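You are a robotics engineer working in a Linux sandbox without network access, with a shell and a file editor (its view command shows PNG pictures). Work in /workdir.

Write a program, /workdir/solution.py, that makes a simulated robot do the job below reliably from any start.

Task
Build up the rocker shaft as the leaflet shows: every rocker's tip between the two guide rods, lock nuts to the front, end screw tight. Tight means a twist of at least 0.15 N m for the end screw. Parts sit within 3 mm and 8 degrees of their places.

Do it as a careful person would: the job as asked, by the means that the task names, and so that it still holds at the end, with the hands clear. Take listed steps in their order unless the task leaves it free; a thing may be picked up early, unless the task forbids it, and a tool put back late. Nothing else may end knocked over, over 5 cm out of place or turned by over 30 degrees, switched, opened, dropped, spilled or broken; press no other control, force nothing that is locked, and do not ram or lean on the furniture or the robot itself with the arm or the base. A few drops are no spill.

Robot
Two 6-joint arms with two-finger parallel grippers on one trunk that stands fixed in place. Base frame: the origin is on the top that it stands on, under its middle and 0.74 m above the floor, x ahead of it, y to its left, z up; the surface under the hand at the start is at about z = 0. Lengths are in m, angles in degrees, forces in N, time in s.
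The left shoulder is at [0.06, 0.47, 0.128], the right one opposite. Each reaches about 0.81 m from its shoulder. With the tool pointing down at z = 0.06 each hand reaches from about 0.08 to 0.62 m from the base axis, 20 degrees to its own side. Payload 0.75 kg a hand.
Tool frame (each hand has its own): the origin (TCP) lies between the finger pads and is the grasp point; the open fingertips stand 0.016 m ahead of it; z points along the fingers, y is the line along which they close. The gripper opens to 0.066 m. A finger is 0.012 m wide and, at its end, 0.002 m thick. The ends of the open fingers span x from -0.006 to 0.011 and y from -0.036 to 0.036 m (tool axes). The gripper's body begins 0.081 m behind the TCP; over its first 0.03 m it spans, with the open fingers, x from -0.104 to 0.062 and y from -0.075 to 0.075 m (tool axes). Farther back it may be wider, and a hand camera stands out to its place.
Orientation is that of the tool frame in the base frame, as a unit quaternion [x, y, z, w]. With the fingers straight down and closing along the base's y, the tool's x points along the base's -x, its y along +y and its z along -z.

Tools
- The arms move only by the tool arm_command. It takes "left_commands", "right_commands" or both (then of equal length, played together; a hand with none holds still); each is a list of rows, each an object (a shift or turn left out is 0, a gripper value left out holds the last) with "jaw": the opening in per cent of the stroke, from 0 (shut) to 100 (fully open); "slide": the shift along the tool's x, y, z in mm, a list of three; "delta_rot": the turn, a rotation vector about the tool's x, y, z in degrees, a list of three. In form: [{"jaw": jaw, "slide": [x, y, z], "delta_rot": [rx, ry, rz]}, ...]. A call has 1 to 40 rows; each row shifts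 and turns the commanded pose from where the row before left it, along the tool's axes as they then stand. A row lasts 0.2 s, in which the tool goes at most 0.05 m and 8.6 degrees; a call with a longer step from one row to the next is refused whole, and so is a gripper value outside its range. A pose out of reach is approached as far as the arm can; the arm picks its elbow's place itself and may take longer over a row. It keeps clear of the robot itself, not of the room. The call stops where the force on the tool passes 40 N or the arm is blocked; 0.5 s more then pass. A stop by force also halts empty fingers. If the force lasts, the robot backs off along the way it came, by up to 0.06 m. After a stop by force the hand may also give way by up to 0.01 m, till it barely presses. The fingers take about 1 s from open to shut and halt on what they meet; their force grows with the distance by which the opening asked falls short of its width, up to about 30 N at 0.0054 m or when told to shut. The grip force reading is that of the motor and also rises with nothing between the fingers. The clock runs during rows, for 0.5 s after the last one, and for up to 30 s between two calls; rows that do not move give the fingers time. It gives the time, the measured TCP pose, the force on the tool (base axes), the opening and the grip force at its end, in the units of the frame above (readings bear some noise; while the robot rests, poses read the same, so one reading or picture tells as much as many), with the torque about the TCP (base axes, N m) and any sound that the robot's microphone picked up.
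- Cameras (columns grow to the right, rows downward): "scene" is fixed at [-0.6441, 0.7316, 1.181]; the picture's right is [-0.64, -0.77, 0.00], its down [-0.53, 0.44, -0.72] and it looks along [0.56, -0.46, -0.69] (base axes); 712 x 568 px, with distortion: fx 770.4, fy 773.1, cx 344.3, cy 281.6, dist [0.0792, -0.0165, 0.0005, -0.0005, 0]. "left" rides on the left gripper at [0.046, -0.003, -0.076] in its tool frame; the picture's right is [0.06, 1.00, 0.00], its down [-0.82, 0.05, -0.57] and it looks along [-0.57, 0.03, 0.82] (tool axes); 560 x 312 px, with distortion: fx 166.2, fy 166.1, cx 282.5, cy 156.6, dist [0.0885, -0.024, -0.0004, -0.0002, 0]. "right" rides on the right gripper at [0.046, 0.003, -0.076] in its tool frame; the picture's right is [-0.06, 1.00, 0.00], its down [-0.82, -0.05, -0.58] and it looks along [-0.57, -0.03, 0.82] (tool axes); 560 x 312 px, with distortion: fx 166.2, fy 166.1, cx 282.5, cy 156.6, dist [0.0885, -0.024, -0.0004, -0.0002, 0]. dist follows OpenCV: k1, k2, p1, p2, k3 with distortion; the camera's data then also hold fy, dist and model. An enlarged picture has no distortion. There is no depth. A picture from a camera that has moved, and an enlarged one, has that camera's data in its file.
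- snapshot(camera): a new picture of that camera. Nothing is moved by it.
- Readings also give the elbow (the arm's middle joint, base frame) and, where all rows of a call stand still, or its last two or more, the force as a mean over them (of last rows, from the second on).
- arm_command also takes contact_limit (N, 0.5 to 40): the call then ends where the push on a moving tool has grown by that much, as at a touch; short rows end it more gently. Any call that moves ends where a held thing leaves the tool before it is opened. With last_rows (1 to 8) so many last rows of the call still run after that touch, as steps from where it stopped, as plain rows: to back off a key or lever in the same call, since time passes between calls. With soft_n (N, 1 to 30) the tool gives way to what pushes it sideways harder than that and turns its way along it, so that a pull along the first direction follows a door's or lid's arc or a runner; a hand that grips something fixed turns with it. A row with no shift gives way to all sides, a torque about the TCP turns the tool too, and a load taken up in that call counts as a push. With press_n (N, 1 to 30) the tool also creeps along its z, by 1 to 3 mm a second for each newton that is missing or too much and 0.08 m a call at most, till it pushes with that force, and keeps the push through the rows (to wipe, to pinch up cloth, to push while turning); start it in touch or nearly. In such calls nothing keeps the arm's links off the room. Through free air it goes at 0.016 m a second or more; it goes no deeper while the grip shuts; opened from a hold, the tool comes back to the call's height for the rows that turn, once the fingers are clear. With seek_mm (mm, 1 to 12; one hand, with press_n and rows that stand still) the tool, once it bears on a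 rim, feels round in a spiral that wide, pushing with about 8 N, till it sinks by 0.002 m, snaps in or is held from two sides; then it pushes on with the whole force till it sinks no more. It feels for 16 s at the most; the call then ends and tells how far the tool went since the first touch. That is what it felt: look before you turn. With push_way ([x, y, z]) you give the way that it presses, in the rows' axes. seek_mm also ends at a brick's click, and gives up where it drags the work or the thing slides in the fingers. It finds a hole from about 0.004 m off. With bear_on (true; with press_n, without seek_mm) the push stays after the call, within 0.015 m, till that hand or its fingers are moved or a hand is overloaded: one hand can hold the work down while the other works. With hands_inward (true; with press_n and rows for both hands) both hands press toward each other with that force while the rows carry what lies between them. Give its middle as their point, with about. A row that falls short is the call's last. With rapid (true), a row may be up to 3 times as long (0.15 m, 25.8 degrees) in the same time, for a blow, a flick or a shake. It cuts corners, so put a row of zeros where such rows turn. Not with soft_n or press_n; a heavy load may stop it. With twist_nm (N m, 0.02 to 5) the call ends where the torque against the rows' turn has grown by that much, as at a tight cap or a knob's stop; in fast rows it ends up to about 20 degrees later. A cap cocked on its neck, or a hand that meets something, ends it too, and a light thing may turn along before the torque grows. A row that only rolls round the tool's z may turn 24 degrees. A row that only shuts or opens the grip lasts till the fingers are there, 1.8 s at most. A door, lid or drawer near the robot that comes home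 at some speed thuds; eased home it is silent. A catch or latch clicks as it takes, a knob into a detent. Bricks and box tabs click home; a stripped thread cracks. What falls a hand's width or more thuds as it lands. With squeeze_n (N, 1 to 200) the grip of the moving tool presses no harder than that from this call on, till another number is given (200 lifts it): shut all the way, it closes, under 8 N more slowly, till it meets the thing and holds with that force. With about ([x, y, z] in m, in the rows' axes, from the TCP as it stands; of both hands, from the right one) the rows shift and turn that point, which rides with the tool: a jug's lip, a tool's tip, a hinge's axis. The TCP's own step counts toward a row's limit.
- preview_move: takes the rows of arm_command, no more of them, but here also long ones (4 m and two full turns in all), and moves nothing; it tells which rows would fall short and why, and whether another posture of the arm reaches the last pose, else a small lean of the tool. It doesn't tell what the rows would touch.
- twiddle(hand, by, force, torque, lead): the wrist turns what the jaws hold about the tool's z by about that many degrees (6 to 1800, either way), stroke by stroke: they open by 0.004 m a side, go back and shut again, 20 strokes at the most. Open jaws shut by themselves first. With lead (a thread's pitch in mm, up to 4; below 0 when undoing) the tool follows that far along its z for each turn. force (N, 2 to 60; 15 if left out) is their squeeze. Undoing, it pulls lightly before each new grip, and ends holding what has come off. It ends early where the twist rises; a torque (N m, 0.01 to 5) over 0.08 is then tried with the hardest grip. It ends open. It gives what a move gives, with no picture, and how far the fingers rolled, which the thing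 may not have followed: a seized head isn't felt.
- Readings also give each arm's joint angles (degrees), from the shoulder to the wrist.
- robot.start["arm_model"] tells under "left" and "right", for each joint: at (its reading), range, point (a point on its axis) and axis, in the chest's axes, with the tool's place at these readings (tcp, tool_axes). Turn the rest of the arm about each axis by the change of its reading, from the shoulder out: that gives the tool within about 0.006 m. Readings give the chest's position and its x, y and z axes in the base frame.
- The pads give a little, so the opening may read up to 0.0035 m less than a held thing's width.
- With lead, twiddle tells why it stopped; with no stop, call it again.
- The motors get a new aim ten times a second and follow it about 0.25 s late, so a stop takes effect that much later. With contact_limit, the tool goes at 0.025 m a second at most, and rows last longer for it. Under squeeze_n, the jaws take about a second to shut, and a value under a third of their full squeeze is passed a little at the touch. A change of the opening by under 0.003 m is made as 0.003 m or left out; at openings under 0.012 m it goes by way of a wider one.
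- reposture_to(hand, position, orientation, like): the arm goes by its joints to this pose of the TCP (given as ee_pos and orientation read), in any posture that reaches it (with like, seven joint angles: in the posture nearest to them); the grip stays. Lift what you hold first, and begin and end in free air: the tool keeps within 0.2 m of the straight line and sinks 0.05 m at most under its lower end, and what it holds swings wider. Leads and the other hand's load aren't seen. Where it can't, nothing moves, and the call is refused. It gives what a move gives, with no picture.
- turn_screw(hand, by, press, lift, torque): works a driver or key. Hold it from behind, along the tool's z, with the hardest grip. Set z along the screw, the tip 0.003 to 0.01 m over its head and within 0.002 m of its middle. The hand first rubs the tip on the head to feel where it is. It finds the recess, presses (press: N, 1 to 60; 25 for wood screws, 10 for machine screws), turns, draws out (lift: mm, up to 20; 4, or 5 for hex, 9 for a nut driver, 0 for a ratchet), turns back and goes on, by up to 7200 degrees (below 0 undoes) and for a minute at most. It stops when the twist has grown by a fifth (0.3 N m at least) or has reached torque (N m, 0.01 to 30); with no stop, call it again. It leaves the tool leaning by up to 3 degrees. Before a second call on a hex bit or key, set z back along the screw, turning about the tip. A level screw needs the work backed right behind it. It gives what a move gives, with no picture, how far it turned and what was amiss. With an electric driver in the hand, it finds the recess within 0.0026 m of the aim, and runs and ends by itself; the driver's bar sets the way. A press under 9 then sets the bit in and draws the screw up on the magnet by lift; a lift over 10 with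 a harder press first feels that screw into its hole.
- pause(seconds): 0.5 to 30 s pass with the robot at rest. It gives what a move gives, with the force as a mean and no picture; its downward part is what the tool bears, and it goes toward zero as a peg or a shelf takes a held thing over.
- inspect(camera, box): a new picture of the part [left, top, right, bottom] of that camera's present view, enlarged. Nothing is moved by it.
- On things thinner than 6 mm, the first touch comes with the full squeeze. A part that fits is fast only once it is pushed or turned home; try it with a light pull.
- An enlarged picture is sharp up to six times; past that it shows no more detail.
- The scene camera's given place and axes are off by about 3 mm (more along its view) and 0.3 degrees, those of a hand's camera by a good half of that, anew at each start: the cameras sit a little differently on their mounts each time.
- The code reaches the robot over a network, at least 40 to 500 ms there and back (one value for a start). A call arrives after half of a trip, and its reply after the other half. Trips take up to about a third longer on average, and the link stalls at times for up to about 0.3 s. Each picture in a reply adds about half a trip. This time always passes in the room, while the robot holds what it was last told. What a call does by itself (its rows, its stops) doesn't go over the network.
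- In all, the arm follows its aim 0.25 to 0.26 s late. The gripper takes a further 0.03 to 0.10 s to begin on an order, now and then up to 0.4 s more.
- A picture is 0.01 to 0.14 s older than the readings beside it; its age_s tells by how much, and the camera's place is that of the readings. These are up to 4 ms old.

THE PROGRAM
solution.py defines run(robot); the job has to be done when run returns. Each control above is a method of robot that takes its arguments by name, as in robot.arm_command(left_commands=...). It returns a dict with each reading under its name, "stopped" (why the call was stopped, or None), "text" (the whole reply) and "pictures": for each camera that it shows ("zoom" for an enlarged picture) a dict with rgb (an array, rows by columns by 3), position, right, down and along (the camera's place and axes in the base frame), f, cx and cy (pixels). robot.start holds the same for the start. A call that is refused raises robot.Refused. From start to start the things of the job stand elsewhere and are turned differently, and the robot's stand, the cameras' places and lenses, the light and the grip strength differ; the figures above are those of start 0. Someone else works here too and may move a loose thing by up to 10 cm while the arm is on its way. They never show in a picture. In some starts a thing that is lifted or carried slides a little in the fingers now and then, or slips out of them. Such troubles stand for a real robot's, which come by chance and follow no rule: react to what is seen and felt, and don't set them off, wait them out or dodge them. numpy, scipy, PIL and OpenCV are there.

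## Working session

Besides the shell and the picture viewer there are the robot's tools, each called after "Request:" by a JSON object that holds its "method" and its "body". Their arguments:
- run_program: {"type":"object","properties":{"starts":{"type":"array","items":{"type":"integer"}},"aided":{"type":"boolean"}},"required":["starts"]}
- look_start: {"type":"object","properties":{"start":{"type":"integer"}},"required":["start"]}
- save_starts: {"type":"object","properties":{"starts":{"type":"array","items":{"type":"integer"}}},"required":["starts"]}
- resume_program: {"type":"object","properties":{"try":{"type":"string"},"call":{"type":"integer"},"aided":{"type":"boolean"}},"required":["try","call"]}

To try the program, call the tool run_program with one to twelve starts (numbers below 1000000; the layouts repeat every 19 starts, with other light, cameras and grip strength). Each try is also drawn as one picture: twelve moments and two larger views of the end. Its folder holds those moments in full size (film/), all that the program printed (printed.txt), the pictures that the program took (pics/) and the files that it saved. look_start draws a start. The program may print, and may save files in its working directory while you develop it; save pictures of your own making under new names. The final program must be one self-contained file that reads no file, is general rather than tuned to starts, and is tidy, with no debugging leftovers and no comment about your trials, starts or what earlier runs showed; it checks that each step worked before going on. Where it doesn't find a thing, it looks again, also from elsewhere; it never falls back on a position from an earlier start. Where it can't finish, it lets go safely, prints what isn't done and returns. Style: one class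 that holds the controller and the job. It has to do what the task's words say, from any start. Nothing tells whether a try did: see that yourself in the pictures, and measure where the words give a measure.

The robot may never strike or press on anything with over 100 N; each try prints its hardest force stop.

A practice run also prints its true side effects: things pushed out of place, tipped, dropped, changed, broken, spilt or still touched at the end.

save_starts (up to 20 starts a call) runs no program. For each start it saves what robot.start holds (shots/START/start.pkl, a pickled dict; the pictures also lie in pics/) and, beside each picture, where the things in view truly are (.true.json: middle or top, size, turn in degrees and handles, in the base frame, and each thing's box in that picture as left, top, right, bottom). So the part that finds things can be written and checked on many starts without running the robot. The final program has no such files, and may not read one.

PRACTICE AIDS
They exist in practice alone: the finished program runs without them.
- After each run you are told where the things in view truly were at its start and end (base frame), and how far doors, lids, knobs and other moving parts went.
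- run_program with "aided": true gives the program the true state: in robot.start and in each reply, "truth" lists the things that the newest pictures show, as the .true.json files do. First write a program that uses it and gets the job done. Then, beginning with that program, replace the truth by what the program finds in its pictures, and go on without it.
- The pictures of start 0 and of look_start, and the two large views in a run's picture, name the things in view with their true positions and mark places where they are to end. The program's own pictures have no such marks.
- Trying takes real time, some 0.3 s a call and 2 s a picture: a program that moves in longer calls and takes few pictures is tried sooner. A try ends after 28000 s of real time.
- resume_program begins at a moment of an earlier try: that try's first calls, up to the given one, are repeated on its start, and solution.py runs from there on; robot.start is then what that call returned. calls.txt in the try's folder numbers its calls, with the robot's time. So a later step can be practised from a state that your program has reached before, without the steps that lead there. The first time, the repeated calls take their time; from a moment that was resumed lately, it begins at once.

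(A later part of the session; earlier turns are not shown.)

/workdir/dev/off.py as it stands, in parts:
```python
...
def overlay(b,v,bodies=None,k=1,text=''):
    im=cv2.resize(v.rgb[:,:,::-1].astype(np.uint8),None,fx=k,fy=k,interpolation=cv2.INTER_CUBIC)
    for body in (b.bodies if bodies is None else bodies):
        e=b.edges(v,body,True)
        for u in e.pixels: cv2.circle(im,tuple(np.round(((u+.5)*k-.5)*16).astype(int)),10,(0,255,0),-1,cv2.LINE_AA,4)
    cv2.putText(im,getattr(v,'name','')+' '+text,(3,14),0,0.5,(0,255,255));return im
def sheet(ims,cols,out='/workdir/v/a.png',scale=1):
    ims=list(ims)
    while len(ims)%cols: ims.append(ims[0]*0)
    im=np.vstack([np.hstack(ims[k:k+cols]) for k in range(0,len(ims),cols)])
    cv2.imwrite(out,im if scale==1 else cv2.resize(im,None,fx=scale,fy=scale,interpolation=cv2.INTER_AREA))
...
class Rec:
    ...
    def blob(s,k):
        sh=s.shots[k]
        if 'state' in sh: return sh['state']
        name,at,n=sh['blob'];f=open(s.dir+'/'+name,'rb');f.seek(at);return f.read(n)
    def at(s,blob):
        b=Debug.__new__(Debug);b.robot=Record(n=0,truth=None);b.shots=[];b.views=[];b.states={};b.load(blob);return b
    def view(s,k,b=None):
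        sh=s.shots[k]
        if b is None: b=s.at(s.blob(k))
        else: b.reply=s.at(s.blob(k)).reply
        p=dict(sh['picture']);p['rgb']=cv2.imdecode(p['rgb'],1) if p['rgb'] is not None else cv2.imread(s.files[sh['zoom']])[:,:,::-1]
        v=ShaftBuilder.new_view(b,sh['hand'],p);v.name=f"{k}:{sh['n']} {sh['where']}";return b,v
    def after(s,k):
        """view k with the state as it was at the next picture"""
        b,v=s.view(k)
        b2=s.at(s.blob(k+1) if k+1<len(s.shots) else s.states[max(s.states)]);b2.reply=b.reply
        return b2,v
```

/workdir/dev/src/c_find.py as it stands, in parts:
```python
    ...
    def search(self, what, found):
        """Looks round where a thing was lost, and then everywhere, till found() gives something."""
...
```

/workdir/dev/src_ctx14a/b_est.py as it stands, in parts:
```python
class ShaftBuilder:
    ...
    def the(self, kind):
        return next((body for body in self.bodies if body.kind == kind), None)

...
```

```bash
cd /workdir/runs; d=$(ls -d 049*); grep -v '^\s*$' $d/printed.txt | grep -E "NEW|PICK|RAKE|FACE|MISHAP|PUT|LAND|DONE|Error|arm_command" | cut -c1-120 | uniq | head -24
```

```text
[589 t=920 v9] NEW cap [57.16  7.85 14.03] 60 LYING 90
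[606 t=939 v21] PICK key [ 289.1  -279.37] yaw -80 right cost 3.5 36 lean -25 head -0 [ 21.57  -9.34 130.31  35.66  56.6
[616 t=966 v25] RAKE [  33.84 -126.29    0.  ] cap [53.61 14.16] yaw -129 right cost 18.5 0 lean -9 head -26 [  67.71   
[685 t=1068 v61] NEW cap [ 61.87 -53.49  14.03] 156 LYING 90
[695 t=1076 v69] PICK cap [ 64.74 -59.84] yaw 150 right cost 2.1 48 lean 60 head -180 [ 73.54  16.91 113.81  46.5   49.1
[705 t=1092 v73] PUT DOWN
[711 t=1108 v74] LAND cap [ 294.66 -125.53   13.13] z axis [ 0.11  0.   -0.99] tool lean -55
[718 t=1123 v76] NEW cap [ 297.97 -128.32    0.  ] 0 
[718 t=1123 v76] FACE cap upside down
[720 t=1123 v78] PICK cap [ 297.   -127.68] yaw -1 right cost 3.8 48 lean 41 head -90 [ 62.33  47.77  63.71 -11.31 105.3
[731 t=1144 v81] MISHAP the fingers did not catch the cap ['mount', 'fetch', 'take_or_rake', 'pick']
[731 t=1144 v81] PICK cap [ 295.8  -121.52] yaw -4 right cost 4.1 48 lean 41 head -165 [ 43.81  46.17  66.74  27.56 101.
[734 t=1149 v83] NEW cap [ 297.13 -135.41    0.  ] 0 
[734 t=1149 v83] FACE cap upside down
[734 t=1149 v83] MISHAP the cap is no longer where it was ['mount', 'fetch', 'take_or_rake', 'pick', 'approach', 'approa
[734 t=1149 v83] PICK cap [ 297.38 -135.36] yaw 2 right cost 3.7 48 lean 41 head -90 [ 62.76  45.49  68.05 -12.89 102.59
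[744 t=1163 v87] PUT DOWN
[751 t=1178 v88] LAND cap [ 295.95 -125.91   11.59] z axis [ 0.86 -0.5  -0.11] tool lean -62
[758 t=1192 v90] NEW cap [ 313.69 -136.88    0.  ] 0 
[758 t=1192 v90] FACE cap False
[760 t=1192 v92] PICK cap [ 312.89 -136.77] yaw 1 right cost 0.0 48 lean 30 head -120 [53.11 42.92 68.23  2.48 98.08 -5.
[787 t=1236 v100] DONE
```

Request:
{"method": "resume_program", "body": {"try": "047_start130", "call": 775, "aided": true}}

```text
start 130: the program ran to its end; ended at 1504 s after 173 calls; force stops 3, the hardest at 40 N; side effects: none; picture: runs/050_start130/film.png
truly, at the start (base frame, m): thrust collar middle [0.15, -0.005, 0.005], turned -119.0 degrees; exhaust rocker middle [0.074, 0.184, 0.008], turned -116.0 degrees; shaft pedestal middle [0.092, -0.095, 0.01], turned -84.0 degrees; intake rocker middle [0.087, 0.083, 0.008], turned -102.0 degrees; spacer sleeve middle [0.079, -0.257, 0.01], turned -69.0 degrees; intake rocker middle [0.208, 0.153, 0.008], turned -115.0 degrees; shaft pedestal middle [0.171, -0.184, 0.01], turned -94.0 degrees; exhaust rocker middle [0.195, 0.283, 0.008], turned -96.0 degrees; spacer sleeve middle [0.17, -0.238, 0.01], turned -98.0 degrees; exhaust rocker middle [0.253, 0.252, 0.008], turned -97.0 degrees; shaft pedestal middle [0.48, -0.109, 0.01], turned -58.0 degrees; intake rocker middle [0.375, 0.079, 0.008], turned -85.0 degrees; thrust collar middle [0.226, -0.126, 0.005], turned -108.0 degrees; shaft end cap middle [0.275, -0.21, 0.006], turned -52.0 degrees; end screw middle [0.29, -0.388, 0.031], turned -68.0 degrees; hex key middle [0.355, -0.361, 0.048], turned -68.0 degrees
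truly, at the end (base frame, m): thrust collar middle [0.25, 0.005, 0.247], turned -108.0 degrees; exhaust rocker middle [0.249, -0.001, 0.198], turned -90.0 degrees; shaft pedestal middle [0.257, 0.005, 0.216], turned -90.0 degrees; intake rocker middle [0.249, -0.001, 0.234], turned -90.0 degrees; spacer sleeve middle [0.25, 0.005, 0.18], turned 167.0 degrees; intake rocker middle [0.249, -0.001, 0.09], turned -85.0 degrees; shaft pedestal middle [0.257, 0.005, 0.144], turned -92.0 degrees; exhaust rocker middle [0.249, -0.001, 0.162], turned -89.0 degrees; spacer sleeve middle [0.25, 0.005, 0.108], turned 127.0 degrees; exhaust rocker middle [0.249, -0.001, 0.054], turned -86.0 degrees; shaft pedestal middle [0.257, 0.005, 0.072], turned -91.0 degrees; intake rocker middle [0.249, -0.001, 0.126], turned -90.0 degrees; thrust collar middle [0.25, 0.005, 0.041], turned 150.0 degrees; shaft end cap middle [0.25, 0.005, 0.259], turned 165.0 degrees; end screw middle [0.25, 0.005, 0.26], turned 154.0 degrees; hex key middle [0.351, -0.357, 0.048], turned 126.0 degrees
2.1, 1.3, 5.4] T=[-0.1, 0.19, -0.05] w=6.1 g=7.1
   [942 arm_command]  stops so far: 3, the hardest at 40 N
[942 t=1489 v53]  nudge z 6.0 err [ 3.68 -2.8   0.29 -0.33 -0.88 -1.93] F=[0.5, 3.2, 5.4] T=[-0.04, 0.15, -0.16] w=6.1 g=7.5
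[942 t=1489 v53] LAND key [ 346.33 -358.98    5.68] z axis [ 0.02 -0.01  1.  ] tool lean -60
   [943 arm_command]  stops so far: 3, the hardest at 40 N
[943 t=1490 v53]  jaws 36 F=[0.0, 0.0, 4.4] T=[-0.03, 0.18, -0.09] w=36.0 g=0.0
   [944 arm_command]  stops so far: 3, the hardest at 40 N
[945 t=1493 v54]  track key ok p [ 349.31 -360.75    5.76] axis [-0.39  0.43] yaw 128.3 agree 0.74   jig [246.57   4.13]
[945 t=1493 v54]  track block ok p [ 351.35 -361.52   -0.03] axis [-0. -0.] yaw -67.4 agree 0.60   jig [246.57   4.13]
[945 t=1493 v54] MARK clear_hands 
   [946 reposture_to]  stops so far: 3, the hardest at 40 N
   [947 arm_command]  stops so far: 3, the hardest at 40 N
   [948 arm_command]  stops so far: 3, the hardest at 40 N
[948 t=1504 v54] DONE
```

```bash
cd /workdir/runs; d=$(ls -d 050*); grep -v '^\s*$' $d/printed.txt | cut -c1-150 | head -16
```

```text
[775 t=1194 v0] MARK put_key_back 
[775 t=1194 v0] PICK key [246.48   4.16] yaw -64 right cost 5.5 36 lean -35 head -0 [ 57.4   18.94  46.23  28.83  90.52 -52.13]
[779 t=1212 v1]  track key ok p [246.66   4.53 266.21] axis [-1.78 -0.78] yaw -63.9 agree 0.49   jig [246.6    4.13]
[780 t=1214 v1]  slide [249.67  -9.24 365.47] err [-0.    0.84 -0.04 -0.18 -0.06 -0.25] F=[10.5, 13.6, 12.4] T=[-0.13, 0.2, -0.01] w=35.6 g=0.0
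[781 t=1214 v2]  track key ok p [246.64   4.63 266.62] axis [-1.79 -0.66] yaw -63.7 agree 0.47   jig [246.6    4.12]
[782 t=1215 v2]  slide [246.58  -1.85 354.83] err [-0.6  -0.53  0.5  -0.09 -0.19  0.24] F=[2.4, 2.8, 6.4] T=[-0.08, 0.14, 0.08] w=35.6 g=0.0
[783 t=1216 v2]  jaws 0 F=[-6.2, -13.1, -5.4] T=[0.2, -0.1, 0.1] w=15.1 g=32.9
[786 t=1221 v2]  jaws 0 F=[-5.3, -7.7, -6.7] T=[0.23, -0.04, 0.11] w=15.8 g=8.3
[787 t=1221 v2]  jaws 0 F=[10.1, 14.1, 13.1] T=[-0.39, 0.05, 0.1] w=14.8 g=33.2
[790 t=1225 v2]  jaws 0 F=[10.6, 14.1, 11.8] T=[-0.29, 0.05, 0.15] w=15.5 g=7.1
[791 t=1226 v2]  jaws 0 F=[-9.9, -14.2, -12.6] T=[0.34, -0.03, 0.16] w=14.8 g=32.9
[794 t=1230 v2]  jaws 0 F=[2.5, 1.7, 0.3] T=[-0.15, 0.15, 0.15] w=15.5 g=7.3
[795 t=1231 v2]  jaws 0 F=[11.4, 14.6, 12.6] T=[-0.4, 0.21, 0.24] w=14.8 g=33.1
[795 t=1231 v2] MISHAP the load does not come up ['put_key_back', 'pick', 'draw_up']
[796 t=1232 v2]  jaws 0 F=[10.2, 13.8, 9.9] T=[-0.33, 0.19, 0.23] w=14.8 g=33.2
   [797 arm_command] stopped in row 9 (right hand): the force on the tool passed its limit at 40 N (the readings are from after the stop); the command
```

```bash
cd /workdir/runs/050_start130; grep -v '^\s*$' printed.txt | grep -E "NEW|PICK|MISHAP|PUT|LAND|LOSE|stopped in" | cut -c1-140 | uniq | head -20; cd /workdir/dev; python3 - <<'E'
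from off import *
r=Rec('050_start130')
for n,name,kw,rep in r.calls:
    if 782<=n<=803 and name!='inspect': print(n,name[:4],len(kw.get('right_commands',[])),(np.array(rep.get('right_ee_pos'))*1000).round(1),rep.get('right_joint angles'),rep.get('right_ft_force'))
E
```

```text
[775 t=1194 v0] PICK key [246.48   4.16] yaw -64 right cost 5.5 36 lean -35 head -0 [ 57.4   18.94  46.23  28.83  90.52 -52.13]
[795 t=1231 v2] MISHAP the load does not come up ['put_key_back', 'pick', 'draw_up']
   [797 arm_command] stopped in row 9 (right hand): the force on the tool passed its limit at 40 N (the readings are from after the stop); t
   [801 arm_command] stopped in row 7 (right hand): the force on the tool passed its limit at 40 N (the readings are from after the stop); t
[801 t=1238 v3] MISHAP the arm was stopped on its way ['put_key_back', 'insert', 'travel']
   [806 arm_command] stopped in row 6 (right hand): the force on the tool passed its limit at 40 N (the readings are from after the stop); t
[806 t=1243 v4] MISHAP the arm was stopped on its way ['put_key_back', 'insert', 'travel']
[827 t=1267 v12] MISHAP the key is not where the hand took it ['put_key_back', 'insert', 'see_held']
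[830 t=1270 v13] PUT DOWN
[837 t=1288 v14] LOSE key [ 277.57 -141.2     2.71]
[841 t=1293 v16] NEW key [ 266.24 -140.53    2.99] 42 LYING 86
[843 t=1293 v18] PICK key [ 262.53 -147.03] yaw 47 right cost 0.8 26 lean -56 head 90 [ 35.91  18.96 112.66  34.73  57.44  58.51]
   [854 arm_command] stopped in row 9 (right hand): the held thing left the tool; the commanded pose is now the measured one stops so far: 3
[854 t=1312 v22] MISHAP the arm was stopped on its way ['put_key_back', 'insert', 'travel']
[855 t=1313 v22] LOSE key [ 289.31 -178.37   66.43]
[860 t=1319 v24] NEW key [ 294.44 -181.1    84.  ] 102 LYING 180
[862 t=1319 v26] PICK key [ 294.32 -181.31] yaw 106 right cost 0.1 26 lean -30 head -90 [43.49 28.12 88.11 13.29 88.65 24.39]
[875 t=1341 v30] PUT DOWN
[880 t=1383 v31] LAND key [ 336.68 -175.87   14.46] z axis [-1.    0.   -0.08] tool lean -56
[882 t=1386 v31] LOSE key [ 336.68 -175.87   14.46]
782 arm_ 4 [248.1   3.1 361. ] [57.6, 20.2, 0.0, 43.6, 28.3, 91.9, -51.4] [2.4, 2.8, 6.4]
783 arm_ 1 [247.7   3.  357.3] [57.8, 20.6, 0.0, 43.4, 28.0, 92.5, -51.4] [-6.2, -13.1, -5.4]
784 arm_ 8 [248.7   6.4 357.7] [58.0, 25.7, 0.0, 34.0, 27.8, 98.9, -48.4] [-11.5, -19.9, -24.5]
785 repo 0 [248.7   6.4 357.8] [58.0, 25.7, 0.0, 34.0, 27.8, 98.9, -48.4] [6.1, 8.7, 6.7]
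786 arm_ 1 [249.    6.3 357.8] [58.0, 25.7, 0.0, 33.9, 27.7, 99.0, -48.3] [-5.3, -7.7, -6.7]
787 arm_ 1 [249.    5.9 357.9] [58.0, 25.6, 0.0, 34.0, 27.6, 99.0, -48.2] [10.1, 14.1, 13.1]
788 arm_ 7 [250.8   8.  358.2] [58.0, 29.1, 0.0, 27.5, 28.0, 102.8, -45.9] [-13.7, -20.0, -25.2]
789 repo 0 [250.9   7.9 358.3] [57.9, 29.0, 0.0, 27.7, 28.1, 102.7, -45.9] [4.0, 4.0, -0.3]
790 arm_ 1 [251.2   8.2 358.3] [57.9, 28.9, 0.0, 27.9, 28.1, 102.4, -45.9] [10.6, 14.1, 11.8]
791 arm_ 1 [250.6   7.8 358.3] [58.1, 28.9, 0.0, 27.9, 27.7, 102.6, -45.9] [-9.9, -14.2, -12.6]
792 arm_ 7 [251.9   8.  358.5] [57.9, 28.6, 0.0, 28.4, 27.8, 102.0, -45.4] [0.7, -0.5, -11.5]
793 repo 0 [251.9   8.  358.6] [57.9, 28.7, 0.0, 28.3, 27.9, 102.1, -45.3] [5.7, 9.1, 6.2]
794 arm_ 1 [252.    7.2 359. ] [57.8, 28.8, 0.0, 28.0, 27.9, 102.4, -45.1] [2.5, 1.7, 0.3]
795 arm_ 1 [252.1   7.4 359.1] [57.8, 28.8, 0.0, 28.0, 27.9, 102.3, -45.1] [11.4, 14.6, 12.6]
796 arm_ 1 [252.1   7.4 359.1] [57.8, 28.8, 0.0, 28.0, 27.9, 102.3, -45.1] [10.2, 13.8, 9.9]
797 arm_ 9 [252.9   7.3 359.1] [57.6, 27.7, 0.0, 30.3, 28.3, 100.8, -44.7] [7.3, 10.2, 9.8]
798 arm_ 1 [252.5   6.3 359.2] [57.6, 27.9, 0.0, 29.8, 28.2, 101.4, -44.8] [-8.2, -12.9, -8.3]
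800 repo 0 [252.5   6.4 359.3] [57.6, 28.0, 0.0, 29.5, 28.2, 101.5, -44.7] [-1.8, -1.5, -2.8]
801 arm_ 21 [262.9 -14.1 353.4] [53.4, 19.9, 0.0, 46.2, 33.3, 94.0, -59.6] [-7.7, -7.6, -3.2]
802 arm_ 1 [261.8 -13.9 353.7] [53.5, 19.9, 0.0, 46.2, 33.3, 94.1, -59.5] [-8.8, -10.8, -6.1]
803 arm_ 1 [261.7 -13.9 353.7] [53.5, 19.9, 0.0, 46.1, 33.3, 94.2, -59.5] [-8.9, -10.1, -5.1]
```

```bash
cd /workdir/dev; python3 - <<'E'
from off import *
r=Rec('050_start130'); ims=[]
for k in (0,1):
    b,v=r.view(k); b2=r.at(r.blob(k+1)); key=b.the('key')
    if k==0: b2.reply=b.reply; ims.append(overlay(b2,v,[b2.the('key')]))
    else: ims.append(overlay(b,v,[key]))
r=Rec('047_start130')
b,v=r.after(203); ims.append(overlay(b,v,[b.the('key')]))
sheet(ims,3,scale=0.9)
for k in (200,201,202,203,205): print(k,r.shots[k]['where'],[(t['centre'],t['yaw'],t['tilt']) for t in r.shots[k]['truth'] if t['name'] in('hex key','end screw')])
import re
for d in sorted(glob.glob('/workdir/runs/04[27]_start*')):
    r=Rec(d.split('/')[-1]); L=open(d+'/printed.txt').read(); m=re.search(r'\[(\d+) t=\d+ v(\d+)\] MARK put_key_back',L)
    if m:
        T={t['name']:t for t in r.shots[int(m.group(2))]['truth']}
        if 'hex key' in T and 'end screw' in T: print(d[-3:],T['hex key']['centre'][2],T['hex key']['tilt'],round((T['hex key']['yaw']-T['end screw']['yaw']+30)%60-30),end=' | ')
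E
```

```text
200 close_up<find_standing_key [([0.25, 0.005, 0.261], 124.0, 0), ([0.25, 0.005, 0.311], -84.0, 0)]
201 close_up<find_standing_key [([0.25, 0.005, 0.26], 176.0, 0), ([0.25, 0.005, 0.31], -36.0, 0)]
202 close_up<find_standing_key [([0.25, 0.005, 0.26], 176.0, 0), ([0.25, 0.005, 0.31], -36.0, 0)]
203 close_up<find_standing_key [([0.25, 0.005, 0.26], 150.0, 0), ([0.248, 0.007, 0.31], -60.0, 4)]
205 close_up<look [([0.25, 0.005, 0.26], 150.0, 0), ([0.248, 0.007, 0.31], -60.0, 4)]
112 0.31 0 26 | 113 0.31 0 26 | 114 0.31 2 29 | 115 0.31 2 28 | 116 0.31 0 29 | 118 0.31 0 28 | 119 0.31 0 26 | 120 0.31 2 29 | 121 0.31 0 27 | 122 0.31 0 28 | 123 0.31 0 27 | 124 0.31 0 27 | 126 0.31 0 27 | 127 0.31 0 27 | 128 0.31 0 27 | 129 0.31 0 27 | 130 0.31 4 -30 | 131 0.31 0 27 | 132 0.31 0 28 | 133 0.31 0 28 | 134 0.31 0 27 | 135 0.31 0 29 | 
```

View /workdir/v/a.png

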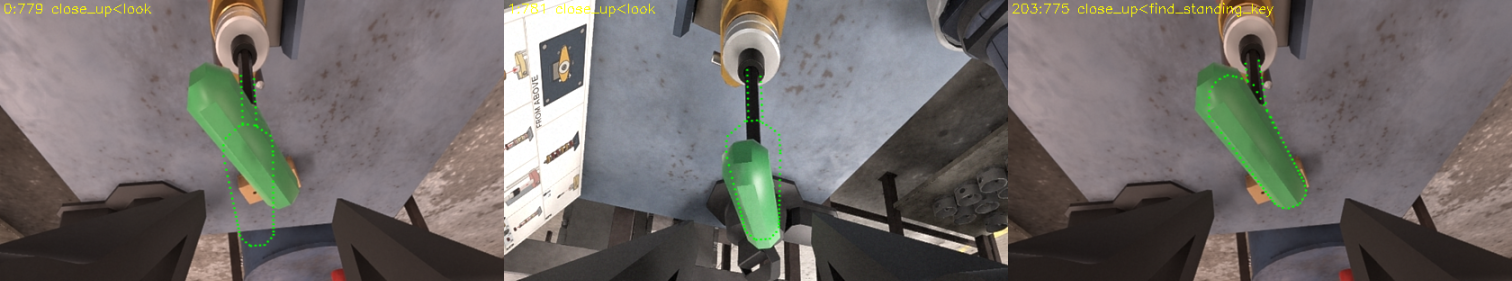

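```bash
cd /workdir/dev; wc -l src/*.py; cat src/f_screw.py
```

```text
   435 src/a_head.py
   352 src/b_est.py
   374 src/c_find.py
   229 src/d_move.py
   577 src/e_hand.py
   313 src/f_screw.py
    80 src/g_job.py
  2360 total

    # The end screw and its key.

    def insert(self, thing, seat, R, depth):
        """Lowers the held screw or key so deep into the hole in the seat's top.

        Both are dark, so their ends are measured from higher up, where they stand clear. The
        last millimetre is felt: the end rests lightly on the rim and is nudged till it sinks.
        """
        hand, end = thing.hand, min(solid.low[2] for solid in thing.form.solids) * UP
        landmarks = [seat] + [part for part in self.stack[-3:] if part is not seat]

        def mouth():
            return seat.p + seat.form.height * UP

        def tip():
            p, axes = self.pose(thing)
            return p + axes @ end

        def aim(height, aside=0.):
            return self.aim_for(thing, mouth() + height * UP + aside - end, R, end, CENTRED)

        self.take_turn(hand)
        self.travel(hand, self.reach_aim(hand, aim(16)))
        if seat.kind == 'block' and not self.sees(self.look_at(hand, mouth(), 70), seat):
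            self.lose(seat)
            raise self.Failed('the block is no longer where it was')
        for _ in range(4):
            self.see_held(thing, landmarks)
            if self.misfit(hand, aim(16)) > 4:
                self.settle(hand, aim(16), 2, 3)
                self.see_held(thing, landmarks)
            self.track(self.look_at(hand, mouth() + 8 * UP, 20), [thing] + landmarks)
            self.nudge(hand, aim(7))
            self.settle(hand, aim(3), 1.3, 4)
            self.track(self.look_at(hand, mouth(), 20), landmarks)
            self.nudge(hand, aim(-1.5), False)
            aside = np.zeros(3)
            for count in range(10):
                if tip()[2] < mouth()[2] - 3.2:
                    break
                if count == 2:
                    self.track(self.look_at(hand, mouth(), 20), landmarks)
                    self.touches(thing, tip(), seat, mouth()[2] - 0.3)
                aside = np.clip(0.5 * aside + 0.3 * (mouth() - tip()) * [1, 1, 0], -2.5, 2.5)
                self.nudge(hand, aim(-4, aside), False)
            self.see_held(thing, landmarks)
            if tip()[2] < mouth()[2] - 2.5 and np.linalg.norm((tip() - mouth())[:2]) < 3:
                break
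            self.shift(hand, (mouth()[2] + 16 - tip()[2]) * UP, 4)
        else:
            raise self.Failed(f'the {thing.kind} did not go into its hole')
        if depth > 7:
            self.set_jaws(hand, 0, squeeze_n=LIGHT_GRIP)
        with suppress(self.Failed):                         # it may drop home by itself
            for height in np.linspace(-4, -depth, int(depth / 8) + 2)[1:]:
                self.nudge(hand, aim(height), False)

    def turns(self, hand, grip, low, high, yaws=range(-180, 180, 3), spare=1.5):
        """Those of the yaws in which this grip can lower a thing from high to low, the best first."""
        options = []
        for yaw in yaws:
            postures = [self.posture(hand, grip, p, turn(2, yaw), spare) for p in (low, high)]
            if all(q is not None for q in postures):
                options.append((self.strain(postures[1]), yaw))
        return [yaw for _, yaw in sorted(options)]

    def handiest(self, thing, leans, turns):
        """The plan to take a thing up that leaves the hand a good choice of turns where it has to go."""
        plans = [plan for lean in leans for plan in islice(self.plans(thing, self.grips(thing, [lean])), 3)]
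        choices = [(min(len(turns(plan.hand, plan.grip)), 16), plan) for plan in plans]
        choices.sort(key=lambda choice: choice[1].cost - choice[0])
        return self.first(plan for count, plan in choices if count)

    def screw_turns(self, hand, grip):
        return self.turns(hand, grip, self.on_shaft(SCREW_DROPPED), self.on_shaft(CAP_TOP + SCREW_LENGTH + 16))

    def set_screw(self):
        """Takes the screw from the block, or from where it fell, and stands it in the shaft's end."""
        screw = self.needed('screw')
        if screw.mounted:
            return
        if screw.lies:
            screw = self.fetch('screw')
        elif not screw.hand:
            self.pick(self.handiest(screw, (22, 28, 34, 40), self.screw_turns))
        hand = screw.hand
        self.insert(screw, self.stack[-1], turn(2, self.first(self.screw_turns(hand, self.grip_on(screw)))), 10)
        self.leave_standing(screw, self.on_shaft(SCREW_DROPPED), 26)
        self.shift(hand, 12 * UP - 20 * self.tool(hand)[1][:, 2])

    def leave_standing(self, thing, p, opening):
        """Lets go of the screw or the key, which then stands at p in its hole."""
        self.let_go(thing, opening)
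        thing.p, thing.R, thing.lies, thing.toppled = p, turn(2, yaw_of(thing.R)), None, False
        thing.mounted = p[2] > SHAFT_TOP
        self.doubt(thing, [1, 1, 1.5, 2, 2, 5])

    def dropped_in(self, thing):
        """Whether the screw or the key, which has left the fingers, stands in its hole on the shaft."""
        hand, p = thing.hand, self.pose(thing)[0]
        if thing.kind in ORDER or np.linalg.norm((p - self.jig.p)[:2]) > 10 or not self.the('screw'):
            return False
        z = SCREW_DROPPED if thing.kind == 'screw' else self.the('screw').p[2] + SCREW_HEAD - 5
        self.leave_standing(thing, self.on_shaft(z), 36)
        return self.sees(self.close_up(hand, thing), thing)

    def needed(self, kind):
        return self.search(f'the {kind}', lambda: self.the(kind))

    def first(self, options):
        for option in options:
            return option
        raise self.Failed('no grip reaches both places')

    def upright(self, point, depth):
        """The free hand that stands most upright with a point so deep between its fingertips, and its axes."""
        options = []
        for hand, lean, swing in product(SIDE, range(0, 34, 2), range(-60, 45, 10)):
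            R = leaning(SIDE[hand] * (90 + swing), -lean)
            postures = [self.reach_aim(hand, self.aim_along(point + rise * UP, R, depth), 1.5) for rise in (-6, 30)]
            if all(q is not None for q in postures) and not self.held(hand):
                unrolled = R @ turn(2, SIDE[hand] * postures[0][5])
                options.append((lean ** 2 / 60 + self.strain(postures[0]), hand, unrolled))
        return self.first(sorted(options, key=lambda option: option[0]))[1:]

    @staticmethod
    def aim_along(point, R, depth):
        """The aim that has the point on the last joint's axis, so deep between the fingertips."""
        inside = (FINGERTIP[2] - depth) * UP
        return aim_at(point - R @ inside, R, inside, CENTRED * [1, 1, 2.5, 1, 1, 0.5])

    def over_screw(self, screw):
        """Brings the hand that will twirl the screw over it; gives that hand and its axes."""
        hand, R = self.upright(screw.p + SCREW_HEAD * UP, 4)
        R = R @ turn(2, -STROKE_ANGLE / 2)
        self.take_turn(hand)
        self.travel(hand, self.reach_aim(hand, self.aim_along(screw.p + (SCREW_HEAD + 16) * UP, R, 4)), 28)
        self.gauge_screw(screw, hand)
        return hand, R

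    def gauge_screw(self, screw, hand):
        """Measures how high the screw stands, and turns its model to the corners of its socket."""
        screw.p = self.on_shaft(screw.p[2])
        self.doubt(screw, [0.2, 0.2, 1.5, 0.1, 0.1, 0.1])
        if not self.sees(self.look_at(hand, screw.p, 26), screw, self.stack[-3:]):
            raise self.Failed('the screw is not in the shaft')
        view = self.look_at(hand, screw.p + SCREW_HEAD * UP, 10)
        self.track(view, [screw, self.stack[-1]])
        rings = [level(circle(radius, corners=96), SCREW_HEAD - 0.4) + screw.p for radius in np.linspace(2.7, 3.5, 6)]
        shades = sample(view.smooth, self.project(view, np.array(rings))).sum((0, 2))
        screw.R = turn(2, -np.degrees(np.angle(-np.fft.fft(shades)[6])) / 6)

    def twirl(self, screw, hand, R, angles):
        """Turns the screw's head between the fingertips by each angle, and then looks at it."""
        aim = self.aim_along(screw.p + SCREW_HEAD * UP, R, np.clip(screw.p[2] + SCREW_HEAD - CAP_TOP - 3.5, 5, 8))
        self.slide(hand, aim, 5)
        self.settle(hand, aim, 1)
        for angle in angles:
            self.set_jaws(hand, 0, squeeze_n=10)
            whole = self.opening(hand) > 8 and self.roll(hand, angle)
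            self.set_jaws(hand, 21)
            if not whole:
                break
            screw.p = screw.p - angle / 360 * SCREW_PITCH * UP
            self.roll(hand, -angle)
        self.set_jaws(hand, 28)
        self.shift(hand, 16 * UP, 5)
        self.glide(hand, [self.reach_aim(hand, self.aim_along(screw.p + (SCREW_HEAD + 16) * UP, R, 4), -0.8)])
        self.gauge_screw(screw, hand)

    def run_screw_down(self):
        """Turns the screw in with the fingers till its head is nearly on the cap."""
        screw = self.the('screw')
        hand, R = self.over_screw(screw)
        for _ in range(10):
            before = screw.p[2]
            strokes = min(int((before - CAP_TOP - 1.2) / SCREW_PITCH * 360 / STROKE_ANGLE), 4)
            if strokes < 1:
                return
            self.twirl(screw, hand, R, [STROKE_ANGLE] * strokes)
            if before - 0.2 * strokes < screw.p[2] < CAP_TOP + 3:
                return
        if screw.p[2] > CAP_TOP + 4.5:
            raise self.Failed('the screw does not run down')

    def key_turns(self, hand, grip, **options):
        top = self.the('screw').p + SCREW_HEAD * UP
        return self.turns(hand, grip, top - 5 * UP, top + 16 * UP, **options)

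    def line_up_socket(self, hand, grip):
        """Backs the screw off till its socket stands so that this grip can bring the key into it."""
        screw = self.the('screw')
        for _ in range(8):
            yaws = np.array(self.key_turns(hand, grip))
            middle = np.degrees(np.angle(np.exp(1j * np.radians(yaws)).sum()))
            if abs(wrap(6 * (yaw_of(screw.R) - middle))) / 6 < 1.5 * len(yaws) - 8:
                return
            twirling, R = self.over_screw(screw)
            self.twirl(screw, twirling, R, [(yaw_of(screw.R) - middle) % 60 - 60])

    def set_key(self):
        """Takes the key from the block and stands it in the screw's socket."""
        screw, key = self.the('screw'), self.key_in_block()
        if key.mounted:
            return
        if key.hand and not self.key_turns(key.hand, self.grip_on(key)):
            self.put_key_back()
            key = self.key_in_block()
        if not key.hand:
            plan = self.handiest(key, (-35, -40, -45), self.key_turns)
            self.line_up_socket(plan.hand, plan.grip)
            self.pick(plan)
        hand, grip = key.hand, self.grip_on(key)
        if not self.key_turns(hand, grip, yaws=yaw_of(screw.R) + np.arange(0, 360, 60), spare=0.5):
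            self.line_up_socket(hand, grip)
        yaw = self.first(self.key_turns(hand, grip, yaws=yaw_of(screw.R) + np.arange(0, 360, 60), spare=0.5))
        self.insert(key, screw, turn(2, yaw), 6)
        self.leave_standing(key, self.pose(key)[0], 36)
        self.shift(hand, 25 * UP - 20 * self.tool(hand)[1][:, 2], 6)

    def find_standing_key(self, key, hand):
        """Measures the key where it stands in the screw; with nothing green there, it has fallen out."""
        view, yaw, scores = self.close_up(hand, key), yaw_of(key.R), {}
        key.p = self.on_shaft(key.p[2])
        for more in range(-90, 90, 6):
            key.R = turn(2, yaw + more)
            edges = self.edges(view, key)
            scores[more] = self.match(view, edges, 6 / edges.pixel)[0] - abs(more) / 1000
        key.R = turn(2, yaw + max(scores, key=scores.get))
        self.doubt(key, [0.4, 0.4, 1.5, 2.5, 2.5, 6])
        if self.sees(view, key, self.stack[-2:]):
            return
        handle = sample(view.rgb, self.project(view, level(circle(12), HANDLE[2]) + key.p))
        if 'green' not in tint_of(handle, np.median(view.rgb, (0, 1))):
            self.fallen.add('key')
            self.lose(key)
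        raise self.Failed('the key is not in the screw')

    def across(self, key, hand, R, height):
        """The aim with the fingers on both sides of the key's handle and the most room to turn it."""
        y = np.cross(R[:, 2], key.R[:, 0])
        aims = [self.aim_along(key.p + key.R @ HANDLE + height * UP, np.c_[np.cross(side, R[:, 2]), side, R[:, 2]], 7)
                for side in (y / np.linalg.norm(y), -y / np.linalg.norm(y))]
        postures = [self.reach_aim(hand, aim, -0.8) for aim in aims]
        return self.first(aim for _, aim in sorted(((-SIDE[hand] * q[5], aim) for q, aim in zip(postures, aims)
                                                    if q is not None), key=lambda option: option[0]))

    def twist(self, hand):
        """The torque against a clockwise turn of the last joint, with that joint's friction."""
        return -np.dot(self.reply[hand + '_torque'], self.read_pose(hand)[1][:, 2])

    def tighten(self):
        """Turns the key by its handle, which lies loosely between the fingers, till the twist has risen."""
        if self.tight:
            return
        if self.needed('key').lies and not self.the('key').hand:
            self.over_screw(self.the('screw'))              # the key may have turned it before it fell
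        self.set_key()
        key = self.the('key')
        hand, R = self.upright(key.p + key.R @ HANDLE, 7)
        self.take_turn(hand)
        for _ in range(12):
            self.travel(hand, self.reach_aim(hand, self.across(key, hand, R, 30), -0.8), 44)
            self.find_standing_key(key, hand)
            self.travel(hand, self.reach_aim(hand, self.across(key, hand, R, 25), -0.8))
            aim = self.across(key, hand, R, 0)
            self.slide(hand, aim, 5)
            self.settle(hand, aim, 1)
            self.set_jaws(hand, 22, squeeze_n=200)
            start = self.joints(hand)[5]
            while SIDE[hand] * self.joints(hand)[5] > -155 and self.roll(hand, 12) and self.twist(hand) < TIGHT:
                pass
            self.tight = self.twist(hand) >= TIGHT
            key.R = turn(2, -max(abs(self.joints(hand)[5] - start) - 20, 0)) @ key.R
            self.set_jaws(hand, 44)
            self.shift(hand, 30 * UP)
            self.find_standing_key(key, hand)
            if self.tight:
                return
        raise self.Failed('the screw did not come tight')

    def home_turns(self, hand, grip):
        """The yaws in which this grip can put the key back into the block as it stood."""
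        bottom = self.needed('block').p + IN_BLOCK['key']
        yaws = [yaw_of(self.key_home) + off + half for off in (0, 10, -10, 18, -18, 25, -25) for half in (0, 180)]
        return [yaw for yaw in yaws if self.turns(hand, grip, bottom, bottom + 46 * UP, [yaw], 3)
                and self.clearance(hand, self.posture(hand, grip, bottom, turn(2, yaw)), 36, [self.the('key')]) > 0]

    def put_key_back(self):
        """Brings the key to its hole in the block, from the screw or from where it fell."""
        key = self.needed('key')
        if key.mounted:
            plans = list(self.plans(key, self.grips(key, range(0, -56, -5))))
            self.pick(self.first(plan for least in (3, 1, 0) for plan in plans
                                 if len(self.home_turns(plan.hand, plan.grip)) >= least))
        if not key.hand and not key.lies:
            return
        key = self.fetch('key')
        hand, block = key.hand, self.needed('block')
        self.insert(key, block, turn(2, self.first(self.home_turns(hand, self.grip_on(key)))), 30)
        self.leave_standing(key, block.p + IN_BLOCK['key'], 36)
        self.shift(hand, -HOVER * self.tool(hand)[1][:, 2], 6)
        if not self.sees(self.close_up(hand, key), key, [block]):
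            self.fallen.add('key')
            self.lose(key)
            raise self.Failed('the key is not in the block')

    def key_in_block(self):
        """The key; if it has fallen, it is first stood in the block again."""
        if self.needed('key').lies:
            self.put_key_back()
        return self.needed('key')
```

```bash
cd /workdir/dev; cat src/g_job.py
```

```text
    # The job.

    def get_bearings(self):
        """Finds the furnishings and the jig, with each hand in turn, and then the parts."""
        self.find_leaflet()
        for hand in SIDE:
            self.take_turn(hand)
            self.find_jig(hand)
        with suppress(self.Failed):                         # a hidden part may show later on
            self.search('a part', lambda: not self.missing())

    def still_holds(self, hand):
        """Tightens a hand's grip; if the fingers meet nothing, notes that their load has fallen."""
        thing = self.held(hand)
        if thing:
            self.set_jaws(hand, 0, squeeze_n=200)
            if self.opening(hand) > 2:
                self.doubt(thing, IN_HAND)
                return True
            self.fallen.add(thing.kind)
            if not self.dropped_in(thing):
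                self.lose(thing)
        return False

    def recover(self):
        """After a mishap: finds out what the fingers still hold and lifts that off the shaft.

        A thing that can't be made out in the fingers is set down, to be found and taken anew.
        """
        for hand in filter(self.still_holds, SIDE):
            thing = self.held(hand)
            p = self.pose(thing)[0]
            if np.linalg.norm((p - self.jig.p)[:2]) < 15 and p[2] < SHAFT_TOP + HOVER:
                with suppress(self.Failed):
                    self.shift(hand, (SHAFT_TOP + HOVER - p[2]) * UP, 5)
            if self.still_holds(hand) and not self.sees(self.close_up(hand, thing), thing):
                self.put_down(thing)

    def persist(self, step, *arguments):
        """Does a step of the job, setting out anew after a mishap."""
        for tries_left in range(ATTEMPTS)[::-1]:
            try:
                return step(*arguments)
            except (self.Failed, self.robot.Refused) as mishap:
                with suppress(self.Failed, self.robot.Refused):
                    self.recover()
                if not tries_left:
                    raise
                print('Trying again:', mishap)

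    def clear_hands(self):
        """Sets down what a hand still holds and takes both hands away from the work."""
        for hand in SIDE:
            if self.held(hand):
                self.put_away(self.held(hand))
            self.park(hand)

    def build(self):
        steps = [('finding the jig and the parts', self.get_bearings)]
        for number, kind in enumerate(ORDER, 1):
            steps += [(f'part {number} ({kind})', self.mount, number), (f'the check of part {number}', self.check_seat)]
        steps += [('the end screw', self.set_screw), ('running the screw down', self.run_screw_down),
                  ('setting the key', self.set_key), ('tightening', self.tighten),
                  ('putting the key back', self.put_key_back)]
        try:
            while steps:
                self.persist(*steps[0][1:])
                steps.pop(0)
            print('The rocker shaft is built up and its end screw is tight.')
        except (self.Failed, self.robot.Refused) as mishap:
            print(f'Stopped: {mishap}. Not done: {", ".join(name for name, *_ in steps)}.')
        try:
            self.persist(self.clear_hands)
        except (self.Failed, self.robot.Refused) as mishap:
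            print(f'The hands are not clear: {mishap}.')


def run(robot):
    ShaftBuilder(robot).build()
```

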